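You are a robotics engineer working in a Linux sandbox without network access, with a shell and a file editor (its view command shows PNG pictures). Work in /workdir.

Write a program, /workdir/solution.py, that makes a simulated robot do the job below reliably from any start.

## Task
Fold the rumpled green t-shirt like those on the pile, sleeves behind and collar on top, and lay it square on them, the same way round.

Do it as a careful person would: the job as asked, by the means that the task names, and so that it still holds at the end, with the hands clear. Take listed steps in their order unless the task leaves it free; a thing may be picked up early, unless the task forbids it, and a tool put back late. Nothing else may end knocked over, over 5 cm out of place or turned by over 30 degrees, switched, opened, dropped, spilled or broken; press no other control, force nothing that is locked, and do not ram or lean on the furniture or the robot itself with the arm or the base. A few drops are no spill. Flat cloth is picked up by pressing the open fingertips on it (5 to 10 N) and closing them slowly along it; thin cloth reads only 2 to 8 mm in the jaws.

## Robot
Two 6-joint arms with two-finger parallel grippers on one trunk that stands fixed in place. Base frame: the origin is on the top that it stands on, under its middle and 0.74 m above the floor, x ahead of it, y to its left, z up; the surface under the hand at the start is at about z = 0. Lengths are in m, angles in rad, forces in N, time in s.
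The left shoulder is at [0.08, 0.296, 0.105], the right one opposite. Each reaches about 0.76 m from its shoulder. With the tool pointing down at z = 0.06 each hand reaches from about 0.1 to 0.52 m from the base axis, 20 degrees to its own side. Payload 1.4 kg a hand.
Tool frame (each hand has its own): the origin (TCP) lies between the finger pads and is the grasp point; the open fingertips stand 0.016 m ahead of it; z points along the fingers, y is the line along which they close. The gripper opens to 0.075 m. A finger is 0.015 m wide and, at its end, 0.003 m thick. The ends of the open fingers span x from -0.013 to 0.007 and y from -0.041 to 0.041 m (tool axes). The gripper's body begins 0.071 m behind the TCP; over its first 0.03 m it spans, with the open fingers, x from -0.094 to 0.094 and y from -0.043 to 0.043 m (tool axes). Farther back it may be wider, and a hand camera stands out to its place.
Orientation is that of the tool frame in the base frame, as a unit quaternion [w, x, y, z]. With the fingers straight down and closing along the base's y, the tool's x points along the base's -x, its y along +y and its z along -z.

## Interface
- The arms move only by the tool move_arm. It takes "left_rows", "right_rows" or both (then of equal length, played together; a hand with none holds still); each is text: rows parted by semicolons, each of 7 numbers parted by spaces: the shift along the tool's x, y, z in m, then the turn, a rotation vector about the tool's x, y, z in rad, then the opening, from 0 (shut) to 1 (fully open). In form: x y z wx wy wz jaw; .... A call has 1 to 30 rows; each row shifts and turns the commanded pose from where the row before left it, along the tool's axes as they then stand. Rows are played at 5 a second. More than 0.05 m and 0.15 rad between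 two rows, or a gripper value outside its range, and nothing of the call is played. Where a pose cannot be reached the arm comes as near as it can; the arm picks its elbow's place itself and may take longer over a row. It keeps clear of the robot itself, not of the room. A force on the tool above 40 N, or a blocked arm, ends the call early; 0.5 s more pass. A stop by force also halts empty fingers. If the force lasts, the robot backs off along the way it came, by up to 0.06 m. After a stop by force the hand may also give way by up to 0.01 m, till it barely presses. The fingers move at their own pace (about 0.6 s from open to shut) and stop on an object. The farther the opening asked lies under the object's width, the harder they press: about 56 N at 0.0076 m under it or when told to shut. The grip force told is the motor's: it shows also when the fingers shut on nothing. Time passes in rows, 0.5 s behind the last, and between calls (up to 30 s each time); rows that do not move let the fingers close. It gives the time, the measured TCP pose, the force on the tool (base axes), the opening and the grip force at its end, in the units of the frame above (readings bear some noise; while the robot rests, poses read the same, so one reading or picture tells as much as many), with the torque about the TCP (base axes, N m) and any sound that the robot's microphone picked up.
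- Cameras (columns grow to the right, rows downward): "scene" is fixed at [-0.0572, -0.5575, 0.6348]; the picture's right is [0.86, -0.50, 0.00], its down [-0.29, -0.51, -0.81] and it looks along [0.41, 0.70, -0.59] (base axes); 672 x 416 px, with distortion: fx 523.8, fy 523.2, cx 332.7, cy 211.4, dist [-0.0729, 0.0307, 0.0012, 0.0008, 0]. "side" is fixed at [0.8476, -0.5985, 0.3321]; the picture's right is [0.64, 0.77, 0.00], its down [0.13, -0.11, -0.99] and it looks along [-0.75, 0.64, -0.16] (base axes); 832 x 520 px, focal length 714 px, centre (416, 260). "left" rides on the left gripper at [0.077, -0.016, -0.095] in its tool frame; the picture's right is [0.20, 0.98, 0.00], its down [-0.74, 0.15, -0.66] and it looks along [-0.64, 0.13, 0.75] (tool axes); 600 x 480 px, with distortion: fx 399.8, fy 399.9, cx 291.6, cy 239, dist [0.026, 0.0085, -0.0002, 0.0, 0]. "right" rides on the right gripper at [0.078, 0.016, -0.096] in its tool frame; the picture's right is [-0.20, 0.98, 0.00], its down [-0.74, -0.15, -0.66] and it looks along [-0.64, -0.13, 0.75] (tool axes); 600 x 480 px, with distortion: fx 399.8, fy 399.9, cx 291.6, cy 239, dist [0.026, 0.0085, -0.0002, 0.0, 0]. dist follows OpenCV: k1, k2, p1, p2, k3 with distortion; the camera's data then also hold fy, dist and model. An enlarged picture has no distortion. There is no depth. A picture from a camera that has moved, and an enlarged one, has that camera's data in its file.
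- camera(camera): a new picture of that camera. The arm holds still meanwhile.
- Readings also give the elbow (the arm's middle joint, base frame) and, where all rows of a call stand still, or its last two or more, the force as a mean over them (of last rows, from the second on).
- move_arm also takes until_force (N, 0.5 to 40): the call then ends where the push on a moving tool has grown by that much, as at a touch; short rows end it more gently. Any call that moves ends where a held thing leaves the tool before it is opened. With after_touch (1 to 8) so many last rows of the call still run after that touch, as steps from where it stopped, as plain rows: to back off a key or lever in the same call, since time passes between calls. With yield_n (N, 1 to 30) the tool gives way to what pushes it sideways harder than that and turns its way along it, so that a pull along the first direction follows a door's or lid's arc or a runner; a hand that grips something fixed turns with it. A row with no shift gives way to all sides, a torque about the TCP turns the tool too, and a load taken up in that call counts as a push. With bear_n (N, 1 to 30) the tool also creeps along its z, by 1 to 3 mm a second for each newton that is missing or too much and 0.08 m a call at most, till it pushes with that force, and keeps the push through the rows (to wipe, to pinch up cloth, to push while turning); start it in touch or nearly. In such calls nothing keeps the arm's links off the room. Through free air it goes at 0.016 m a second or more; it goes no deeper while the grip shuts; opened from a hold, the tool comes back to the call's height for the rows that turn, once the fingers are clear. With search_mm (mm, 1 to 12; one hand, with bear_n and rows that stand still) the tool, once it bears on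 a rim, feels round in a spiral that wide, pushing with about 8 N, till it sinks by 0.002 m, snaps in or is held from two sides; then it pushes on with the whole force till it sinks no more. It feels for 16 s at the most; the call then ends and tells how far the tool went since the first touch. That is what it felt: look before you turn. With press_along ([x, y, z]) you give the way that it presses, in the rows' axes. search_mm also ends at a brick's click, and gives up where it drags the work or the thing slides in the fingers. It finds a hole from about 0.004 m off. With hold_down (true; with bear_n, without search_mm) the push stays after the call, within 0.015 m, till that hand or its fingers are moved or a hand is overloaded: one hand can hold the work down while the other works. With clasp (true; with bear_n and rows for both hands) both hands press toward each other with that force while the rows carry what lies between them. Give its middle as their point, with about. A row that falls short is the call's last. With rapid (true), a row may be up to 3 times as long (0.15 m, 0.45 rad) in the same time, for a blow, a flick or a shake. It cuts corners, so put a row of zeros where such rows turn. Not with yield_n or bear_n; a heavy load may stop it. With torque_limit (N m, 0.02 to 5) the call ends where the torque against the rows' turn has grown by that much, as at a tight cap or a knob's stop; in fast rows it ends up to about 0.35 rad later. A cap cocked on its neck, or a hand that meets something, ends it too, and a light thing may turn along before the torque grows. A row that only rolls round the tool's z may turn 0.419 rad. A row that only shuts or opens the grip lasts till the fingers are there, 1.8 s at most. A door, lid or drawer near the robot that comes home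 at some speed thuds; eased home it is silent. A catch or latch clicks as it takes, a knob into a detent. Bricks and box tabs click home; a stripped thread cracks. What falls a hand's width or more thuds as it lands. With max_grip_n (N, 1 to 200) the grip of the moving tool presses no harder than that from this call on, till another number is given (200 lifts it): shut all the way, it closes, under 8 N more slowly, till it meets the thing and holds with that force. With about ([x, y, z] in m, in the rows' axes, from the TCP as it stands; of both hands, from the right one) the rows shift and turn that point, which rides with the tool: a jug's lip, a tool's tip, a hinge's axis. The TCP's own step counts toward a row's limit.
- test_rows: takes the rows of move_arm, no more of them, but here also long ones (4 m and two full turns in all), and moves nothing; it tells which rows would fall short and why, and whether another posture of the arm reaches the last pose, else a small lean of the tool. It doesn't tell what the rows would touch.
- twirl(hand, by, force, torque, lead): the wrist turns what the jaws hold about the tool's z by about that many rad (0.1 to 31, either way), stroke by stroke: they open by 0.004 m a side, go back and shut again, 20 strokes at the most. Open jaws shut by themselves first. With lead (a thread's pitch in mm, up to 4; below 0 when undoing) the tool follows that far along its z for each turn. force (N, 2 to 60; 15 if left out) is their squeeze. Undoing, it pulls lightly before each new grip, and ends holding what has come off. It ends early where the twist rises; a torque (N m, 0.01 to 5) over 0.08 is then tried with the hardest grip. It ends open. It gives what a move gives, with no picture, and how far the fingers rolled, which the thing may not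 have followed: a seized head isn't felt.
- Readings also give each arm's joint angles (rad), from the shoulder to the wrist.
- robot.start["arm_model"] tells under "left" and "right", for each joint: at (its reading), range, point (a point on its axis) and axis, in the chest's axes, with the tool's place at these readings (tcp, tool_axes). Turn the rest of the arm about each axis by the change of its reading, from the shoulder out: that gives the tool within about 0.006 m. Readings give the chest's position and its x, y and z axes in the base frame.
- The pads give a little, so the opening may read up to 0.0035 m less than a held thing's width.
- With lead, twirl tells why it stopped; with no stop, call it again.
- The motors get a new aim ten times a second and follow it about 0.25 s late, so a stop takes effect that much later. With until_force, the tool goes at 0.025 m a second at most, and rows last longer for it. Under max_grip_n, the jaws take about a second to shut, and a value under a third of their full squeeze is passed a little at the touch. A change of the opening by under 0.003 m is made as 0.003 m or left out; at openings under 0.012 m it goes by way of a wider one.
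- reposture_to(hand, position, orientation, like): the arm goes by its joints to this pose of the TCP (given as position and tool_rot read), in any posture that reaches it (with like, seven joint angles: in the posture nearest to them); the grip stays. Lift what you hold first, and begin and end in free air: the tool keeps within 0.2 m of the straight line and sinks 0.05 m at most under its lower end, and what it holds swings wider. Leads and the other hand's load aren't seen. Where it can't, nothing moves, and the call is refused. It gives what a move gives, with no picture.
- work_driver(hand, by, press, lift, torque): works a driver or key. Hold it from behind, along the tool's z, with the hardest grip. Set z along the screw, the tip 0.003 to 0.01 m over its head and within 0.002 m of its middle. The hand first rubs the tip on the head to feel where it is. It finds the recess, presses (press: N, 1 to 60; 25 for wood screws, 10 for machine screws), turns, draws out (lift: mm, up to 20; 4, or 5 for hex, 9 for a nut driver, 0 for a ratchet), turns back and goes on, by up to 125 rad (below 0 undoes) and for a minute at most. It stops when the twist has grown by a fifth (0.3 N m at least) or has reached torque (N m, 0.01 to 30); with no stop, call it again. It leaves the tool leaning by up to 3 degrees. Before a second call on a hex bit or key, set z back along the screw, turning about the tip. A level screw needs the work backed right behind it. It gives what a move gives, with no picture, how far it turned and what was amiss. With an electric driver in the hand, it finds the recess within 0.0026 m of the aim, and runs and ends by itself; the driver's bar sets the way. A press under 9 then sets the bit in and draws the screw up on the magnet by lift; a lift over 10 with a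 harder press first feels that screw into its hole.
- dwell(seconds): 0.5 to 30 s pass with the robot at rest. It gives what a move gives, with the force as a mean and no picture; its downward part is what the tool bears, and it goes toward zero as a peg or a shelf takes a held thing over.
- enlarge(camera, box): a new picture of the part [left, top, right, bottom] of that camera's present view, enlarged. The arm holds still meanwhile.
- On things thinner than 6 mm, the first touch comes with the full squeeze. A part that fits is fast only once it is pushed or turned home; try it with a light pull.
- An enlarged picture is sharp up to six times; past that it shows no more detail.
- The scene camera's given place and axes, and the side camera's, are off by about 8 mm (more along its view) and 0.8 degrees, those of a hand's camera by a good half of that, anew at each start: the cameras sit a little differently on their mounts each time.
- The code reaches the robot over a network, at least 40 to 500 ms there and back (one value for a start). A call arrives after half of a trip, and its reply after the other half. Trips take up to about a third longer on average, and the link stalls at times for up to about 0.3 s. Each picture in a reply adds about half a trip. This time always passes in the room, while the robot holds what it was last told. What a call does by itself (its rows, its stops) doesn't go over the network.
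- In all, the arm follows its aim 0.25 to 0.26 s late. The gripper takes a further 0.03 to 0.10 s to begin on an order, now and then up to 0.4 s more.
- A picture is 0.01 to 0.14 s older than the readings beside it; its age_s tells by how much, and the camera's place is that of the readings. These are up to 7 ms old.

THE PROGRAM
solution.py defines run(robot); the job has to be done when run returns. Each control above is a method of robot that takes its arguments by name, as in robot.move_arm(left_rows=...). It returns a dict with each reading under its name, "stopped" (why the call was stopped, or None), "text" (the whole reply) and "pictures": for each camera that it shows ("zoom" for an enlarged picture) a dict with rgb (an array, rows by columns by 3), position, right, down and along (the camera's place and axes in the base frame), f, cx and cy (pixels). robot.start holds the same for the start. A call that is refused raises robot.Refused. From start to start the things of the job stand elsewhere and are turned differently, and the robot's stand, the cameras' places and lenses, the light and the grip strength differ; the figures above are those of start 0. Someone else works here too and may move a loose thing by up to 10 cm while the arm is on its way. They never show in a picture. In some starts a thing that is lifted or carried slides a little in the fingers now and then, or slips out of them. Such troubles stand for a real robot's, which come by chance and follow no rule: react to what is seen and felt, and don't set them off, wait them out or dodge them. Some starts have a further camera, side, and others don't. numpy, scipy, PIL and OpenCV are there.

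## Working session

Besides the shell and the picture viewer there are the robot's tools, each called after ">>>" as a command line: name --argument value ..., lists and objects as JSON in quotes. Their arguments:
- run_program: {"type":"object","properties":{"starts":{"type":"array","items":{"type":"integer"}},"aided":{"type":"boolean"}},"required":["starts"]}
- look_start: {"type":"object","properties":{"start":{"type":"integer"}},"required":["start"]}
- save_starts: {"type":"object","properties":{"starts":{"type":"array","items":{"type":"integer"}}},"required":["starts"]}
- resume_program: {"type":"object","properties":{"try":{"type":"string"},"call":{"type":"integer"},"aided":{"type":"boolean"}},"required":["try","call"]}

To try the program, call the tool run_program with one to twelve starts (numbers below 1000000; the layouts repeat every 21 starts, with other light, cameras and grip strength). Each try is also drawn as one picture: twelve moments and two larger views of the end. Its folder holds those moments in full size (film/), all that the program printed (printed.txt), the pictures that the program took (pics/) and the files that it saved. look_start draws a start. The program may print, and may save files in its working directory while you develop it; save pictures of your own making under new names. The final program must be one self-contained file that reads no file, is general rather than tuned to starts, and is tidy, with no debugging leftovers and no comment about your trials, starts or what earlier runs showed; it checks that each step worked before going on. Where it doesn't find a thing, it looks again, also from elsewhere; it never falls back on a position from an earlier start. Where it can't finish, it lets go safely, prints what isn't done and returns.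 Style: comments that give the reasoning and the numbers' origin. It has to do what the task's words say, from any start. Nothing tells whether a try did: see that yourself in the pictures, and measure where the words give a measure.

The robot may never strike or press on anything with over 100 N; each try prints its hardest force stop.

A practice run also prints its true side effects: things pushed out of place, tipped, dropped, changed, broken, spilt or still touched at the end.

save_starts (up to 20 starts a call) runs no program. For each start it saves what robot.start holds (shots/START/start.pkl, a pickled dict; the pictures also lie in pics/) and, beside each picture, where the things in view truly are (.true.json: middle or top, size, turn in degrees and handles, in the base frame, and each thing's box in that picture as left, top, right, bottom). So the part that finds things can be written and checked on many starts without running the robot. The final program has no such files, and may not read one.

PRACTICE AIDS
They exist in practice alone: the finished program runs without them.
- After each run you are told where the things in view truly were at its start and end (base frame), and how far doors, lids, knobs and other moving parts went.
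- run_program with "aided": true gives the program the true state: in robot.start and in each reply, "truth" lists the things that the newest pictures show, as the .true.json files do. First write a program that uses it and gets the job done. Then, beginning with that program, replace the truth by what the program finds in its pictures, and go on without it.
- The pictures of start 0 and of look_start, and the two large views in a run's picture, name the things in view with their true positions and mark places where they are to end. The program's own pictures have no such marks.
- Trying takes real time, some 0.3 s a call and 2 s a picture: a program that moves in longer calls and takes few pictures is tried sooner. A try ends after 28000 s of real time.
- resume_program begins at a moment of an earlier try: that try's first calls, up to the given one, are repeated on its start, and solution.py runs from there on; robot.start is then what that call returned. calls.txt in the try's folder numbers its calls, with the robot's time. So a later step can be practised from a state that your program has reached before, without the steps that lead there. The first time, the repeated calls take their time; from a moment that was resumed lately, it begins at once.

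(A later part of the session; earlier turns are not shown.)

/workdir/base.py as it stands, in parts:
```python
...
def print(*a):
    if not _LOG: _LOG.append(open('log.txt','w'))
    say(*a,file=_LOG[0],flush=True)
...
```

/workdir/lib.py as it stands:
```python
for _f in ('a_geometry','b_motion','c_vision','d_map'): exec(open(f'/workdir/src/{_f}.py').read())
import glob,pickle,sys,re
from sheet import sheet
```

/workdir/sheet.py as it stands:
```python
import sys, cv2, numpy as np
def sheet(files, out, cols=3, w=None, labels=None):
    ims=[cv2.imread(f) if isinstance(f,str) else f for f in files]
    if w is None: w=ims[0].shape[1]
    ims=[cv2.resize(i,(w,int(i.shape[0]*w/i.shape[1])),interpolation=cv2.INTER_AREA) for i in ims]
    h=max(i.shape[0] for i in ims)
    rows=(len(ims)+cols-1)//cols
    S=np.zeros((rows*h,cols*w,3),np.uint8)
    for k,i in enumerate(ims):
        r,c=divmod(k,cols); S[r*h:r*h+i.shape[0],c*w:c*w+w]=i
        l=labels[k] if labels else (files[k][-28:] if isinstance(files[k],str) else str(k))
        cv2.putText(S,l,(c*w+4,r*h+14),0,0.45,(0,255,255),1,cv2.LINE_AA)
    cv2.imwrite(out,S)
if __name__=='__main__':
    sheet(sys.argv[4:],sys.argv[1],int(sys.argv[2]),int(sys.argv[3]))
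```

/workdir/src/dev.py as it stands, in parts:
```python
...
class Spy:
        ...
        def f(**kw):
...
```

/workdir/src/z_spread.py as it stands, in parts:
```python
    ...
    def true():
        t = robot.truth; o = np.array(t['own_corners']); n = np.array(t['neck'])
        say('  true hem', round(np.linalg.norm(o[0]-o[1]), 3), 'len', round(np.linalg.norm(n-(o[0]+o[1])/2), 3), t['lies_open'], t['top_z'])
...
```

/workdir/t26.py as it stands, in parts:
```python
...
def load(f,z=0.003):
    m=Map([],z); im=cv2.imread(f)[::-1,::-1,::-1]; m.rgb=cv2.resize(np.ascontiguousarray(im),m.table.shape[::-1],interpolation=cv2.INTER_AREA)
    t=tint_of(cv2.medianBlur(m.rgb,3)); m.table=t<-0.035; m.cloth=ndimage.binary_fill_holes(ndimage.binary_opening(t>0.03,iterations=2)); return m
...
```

View /workdir/v/a.png

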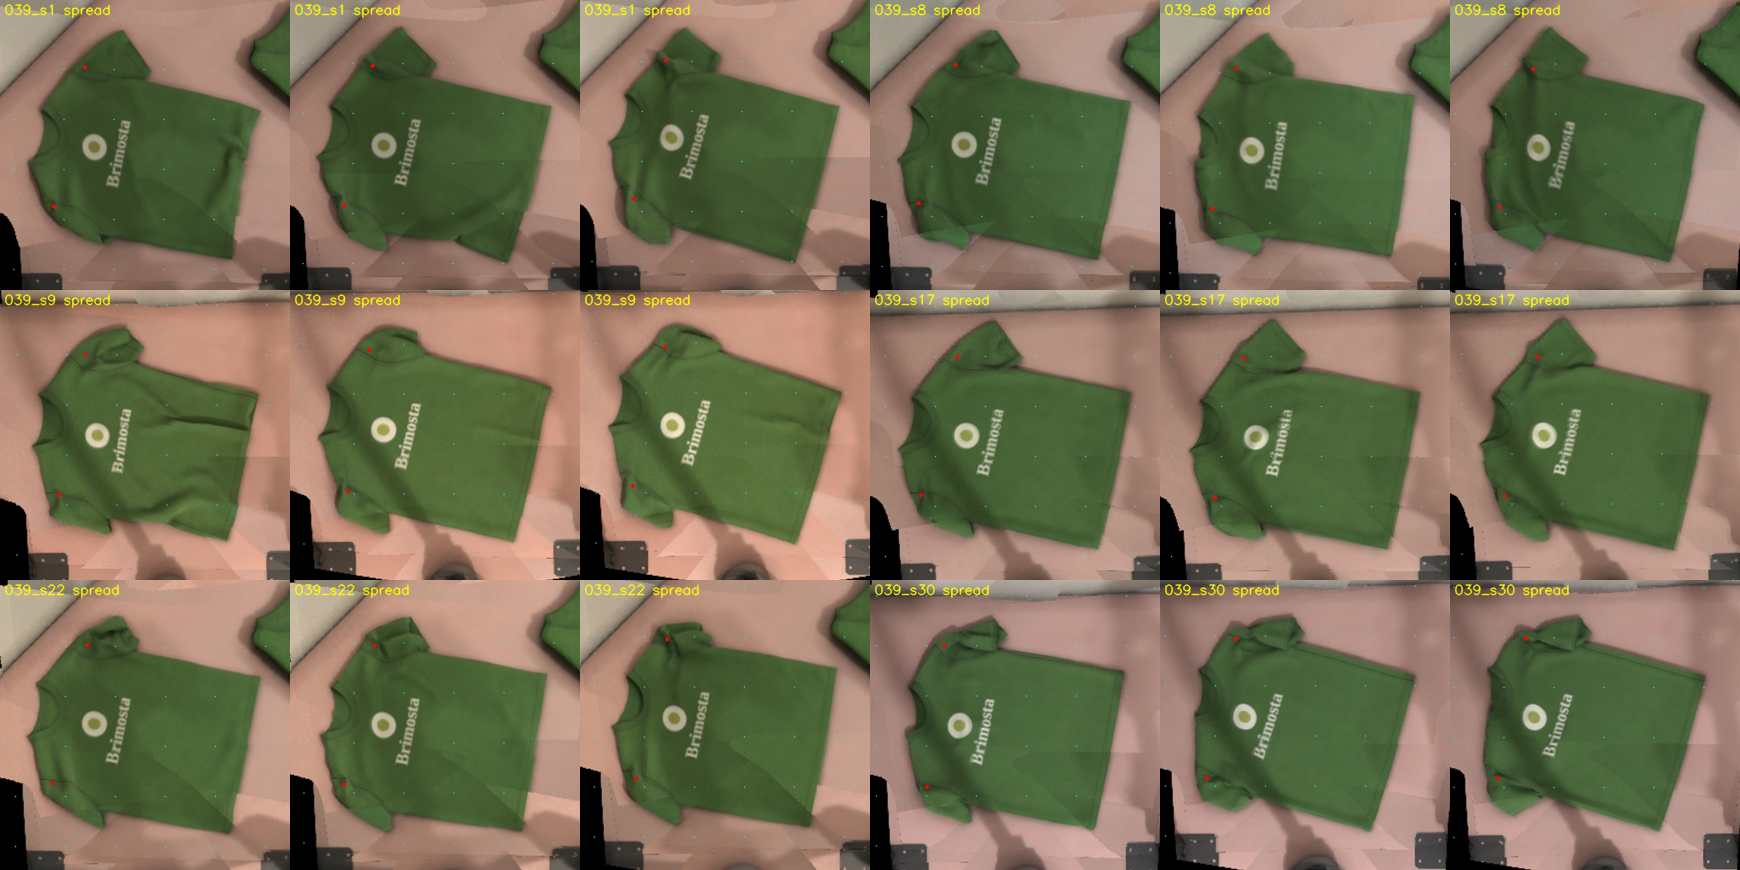

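```bash
cd /workdir && python - <<'E'
from lib import *
fs=sorted(glob.glob('runs/036_start7/film/*'))[-2:]+glob.glob('runs/036_start7/p_*trouble.jpg')+glob.glob('runs/036_start7/p_*right_pat.jpg')+glob.glob('runs/036_start7/p_*scene_pat.jpg')+glob.glob('runs/036_start7/m_*_pat.jpg')
ims=[cv2.imread(f) for f in fs]; ims[-1]=ims[-1][250:600,600:1100]
sheet(ims,'v/a.png',3,600,[f[9:] for f in fs])
E
for s in 0 4 5 7 11 13; do echo s$s; grep -B3 "^    push" runs/036_start$s/log.txt | grep "^\[" | cut -c1-100 | tail -2; done; grep -h "top at" runs/036_*/log.txt | awk '{print $NF}' | tr '\n' ' '; grep -h "pinch miss" runs/036_start7/log.txt
```

```text
s0
[259] 0s t=475.2 n=1   | r [ 350 -429   12] F[ 0 -2  1] g74.5/0
[260] 11s t=477.6 n=9   | r [ 402 -419   10] F[-5  1  0] g74.5/0
s4
[186] 1s t=326.7 n=1   | r [ 293 -187   12] F[0 1 1] g75.1/0
[187] 70s t=331.5 n=21   | r [ 513 -238   10] F[-4  0  0] g75.1/0
s5
[213] 4s t=403.8 n=1   | r [ 224 -148   15] F[-1 -1  3] g74.9/0
[214] 51s t=408.8 n=21   | r [ 478 -195   15] F[-5 -1  0] g74.9/0
s7
s11
[171] 1s t=306.8 n=1   | r [ 422 -265   12] F[0 0 2] g74.9/0
[172] 20s t=309.3 n=9   | r [ 447 -298   13] F[1 2 2] g74.9/0
s13
[179] 6s t=311.1 n=1   | r [ 262 -152   13] F[1 2 1] g74.9/0
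[180] 67s t=315.9 n=21   | r [ 478 -177   12] F[-6 -2  0] g74.9/0
0.037] 0.038] 0.039] 0.039] 0.039] 0.038] 0.036] 0.039] 0.039] 0.037] 0.037] 0.037] ] 0.039] 0.043] 0.039] ]    pinch miss {'left': array([ 1., -0.,  7.]), 'right': array([2., 1., 7.])}
   pinch miss {'left': array([ 1., -5., 12.]), 'right': array([3., 2., 8.])}
   pinch miss {'left': array([ 0., -1.,  4.]), 'right': array([2., 4., 8.])}
```

View /workdir/v/a.png

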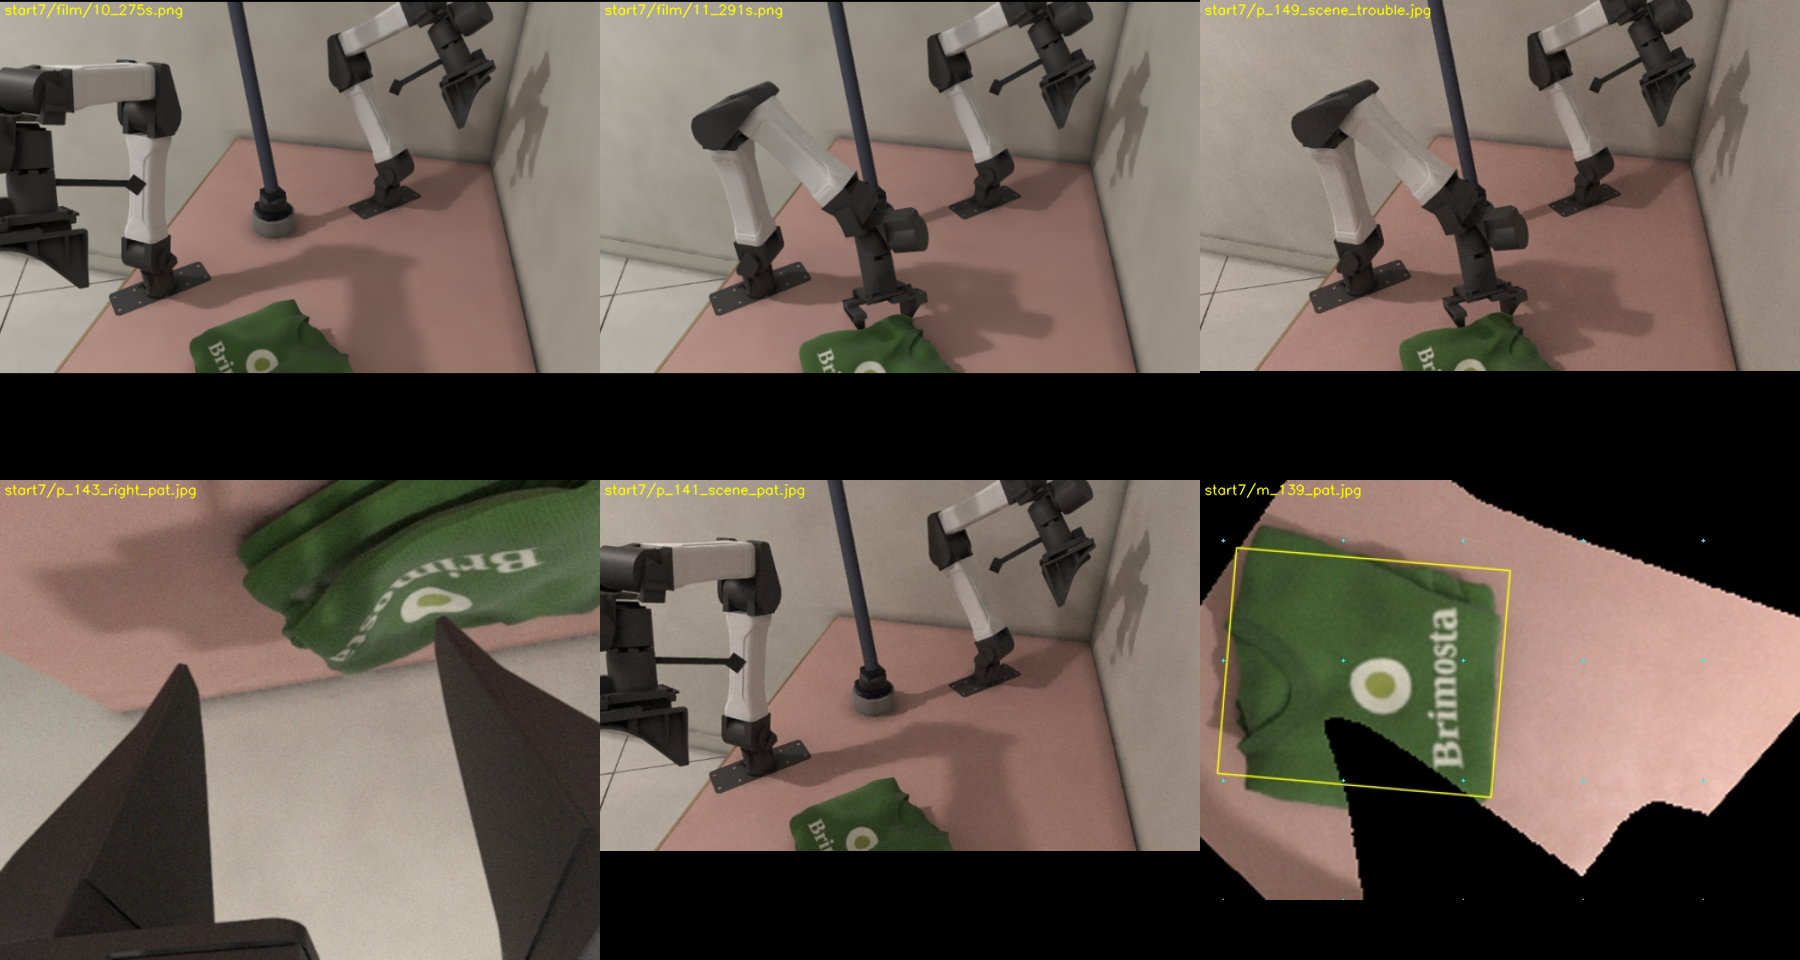

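```bash
cd /workdir && python - <<'E'
from lib import *
ims=[];lab=[]
for s in (0,2,3,4,5,7,10,11,13,17):
    f=sorted(glob.glob(f'runs/036_start{s}/m_*_stack.jpg'))[0]; im=cv2.imread(f)
    y=(im[...,0]<60)&(im[...,1]>200)&(im[...,2]>200); r,c=np.nonzero(y)
    ims.append(cv2.getRectSubPix(im,(300,300),(c.mean(),r.mean()))); lab.append(f's{s}')
sheet(ims,'v/a.png',5,360,lab)
E
python - <<'E'
import json
T=json.load(open('/workdir/shots/2/pics/000_scene.true.json')); print(str(T)[:1500])
E
```

```text
{'time_s': 0.0, 'things': [{'name': 'green t-shirt', 'centre': [0.291, -0.058, 0.009], 'corners': [[0.437, 0.132, 0.003], [0.174, 0.104, 0.002], [0.234, -0.262, 0.003], [0.449, -0.165, 0.007]], 'top_z': 0.051, 'own_corners': [[0.174, 0.104, 0.002], [0.151, -0.135, 0.002], [0.247, -0.262, 0.002], [0.444, 0.121, 0.003]], 'lies_open': 0.63, 'neck': [0.44, -0.145, 0.002], 'box': [292, 203, 499, 383]}, {'name': 'folded green t-shirt', 'centre': [0.248, -0.467, 0.031], 'size': [0.189, 0.229, 0.021], 'yaw': -89.0, 'tilt': 0, 'foot_top_z': [0.021, 0.042], 'box': [560, 389, 647, 428]}, {'name': 'folded green t-shirt', 'centre': [0.259, -0.474, 0.01], 'size': [0.189, 0.229, 0.021], 'yaw': -91.0, 'tilt': 0, 'foot_top_z': [-0.002, 0.022]}]}<stdin>:6: RuntimeWarning: Mean of empty slice.
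numpy/_core/_methods.py:144: RuntimeWarning: invalid value encountered in scalar divide
  ret = ret.dtype.type(ret / rcount)
bash: 11918 Segmentation fault         python - <<'E'
from lib import *
ims=[];lab=[]
for s in (0,2,3,4,5,7,10,11,13,17):
    f=sorted(glob.glob(f'runs/036_start{s}/m_*_stack.jpg'))[0]; im=cv2.imread(f)
    y=(im[...,0]<60)&(im[...,1]>200)&(im[...,2]>200); r,c=np.nonzero(y)
    ims.append(cv2.getRectSubPix(im,(300,300),(c.mean(),r.mean()))); lab.append(f's{s}')
sheet(ims,'v/a.png',5,360,lab)
E
```

View /workdir/v/a.png

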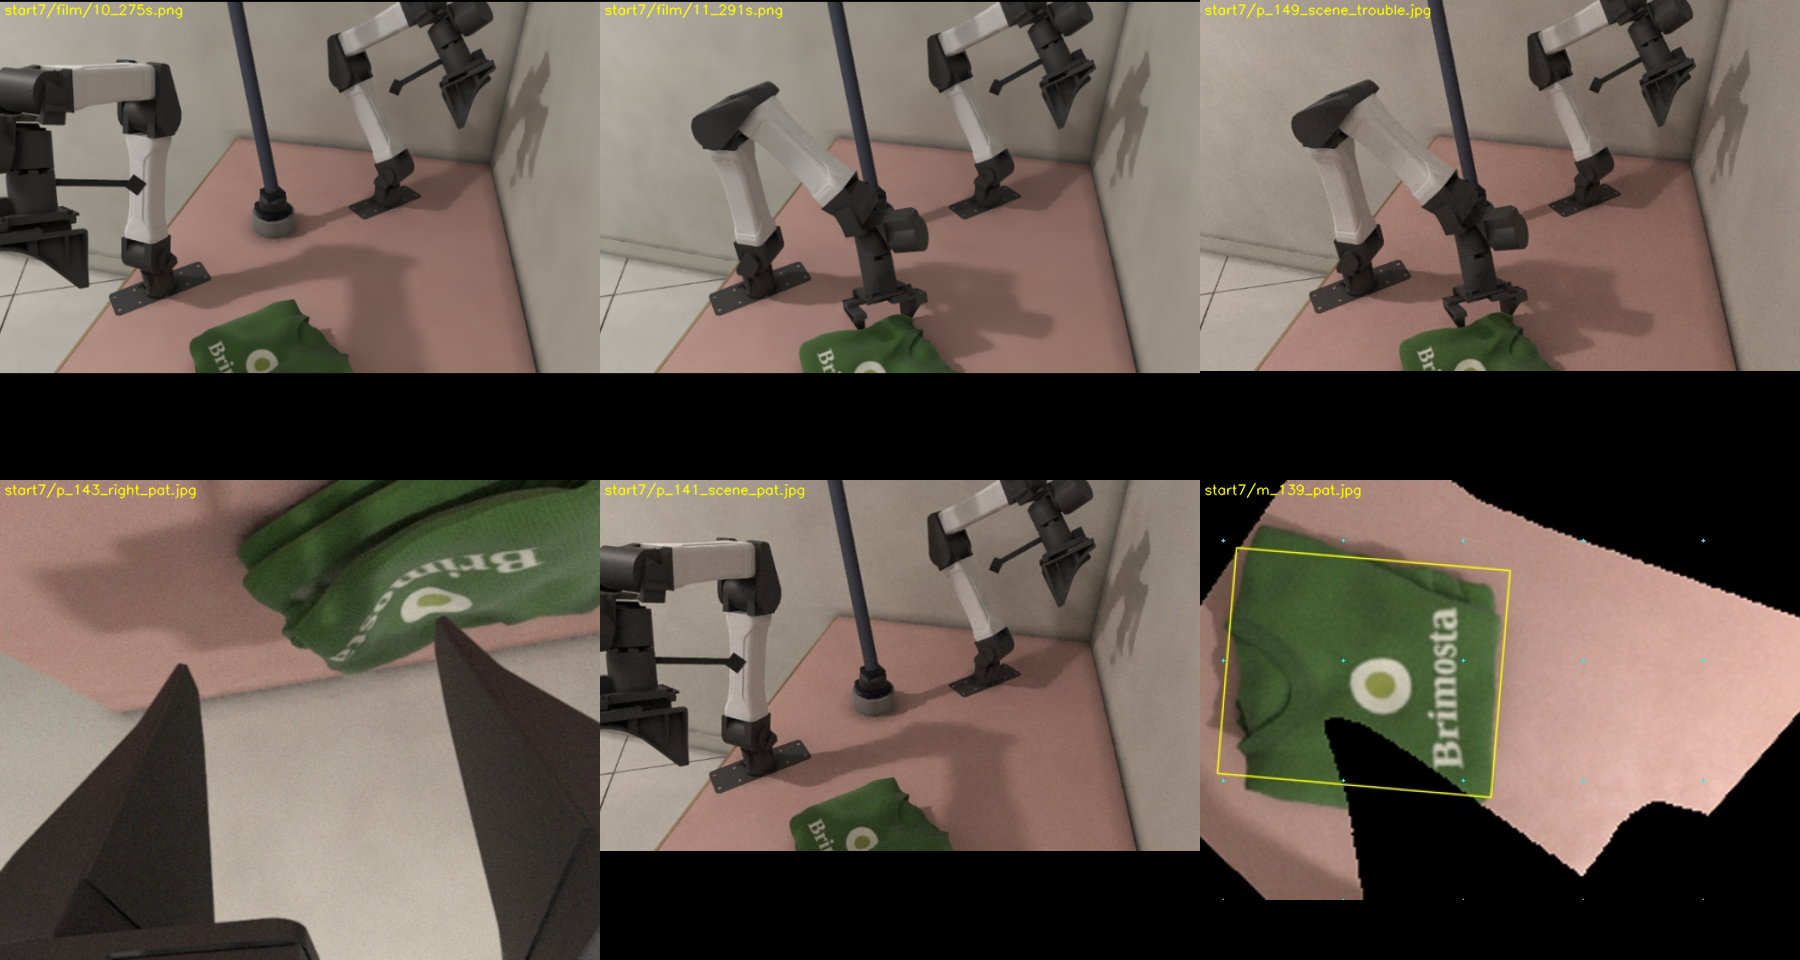

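```bash
cd /workdir && cat > stacks.py <<'E'
"""stacks.py RUN [index] : top views of the stack"""
from lib import *
ims=[];lab=[]
for r in sorted([r for x in sys.argv[1].split(',') for r in glob.glob(f'runs/{x}*')],key=lambda r:(r[5:8],int(re.findall(r'start(\d+)',r)[0]))):
    f=sorted(glob.glob(f'{r}/m_*_stack.jpg'))
    if not f: continue
    im=cv2.imread(f[int(sys.argv[2]) if len(sys.argv)>2 else 0]); I=im.astype(int)
    y=(I[...,2]-I[...,0]>70)&(I[...,1]>180)&(I[...,1]>I[...,2]-15); rr,c=np.nonzero(y)
    ims.append(cv2.getRectSubPix(im,(300,300),((c.min()+c.max())/2,(rr.min()+rr.max())/2))); lab.append(r[5:])
sheet(ims,'v/a.png',int(sys.argv[3]) if len(sys.argv)>3 else 5,330,lab)
E
python stacks.py 036
```

```text
(no output)
```

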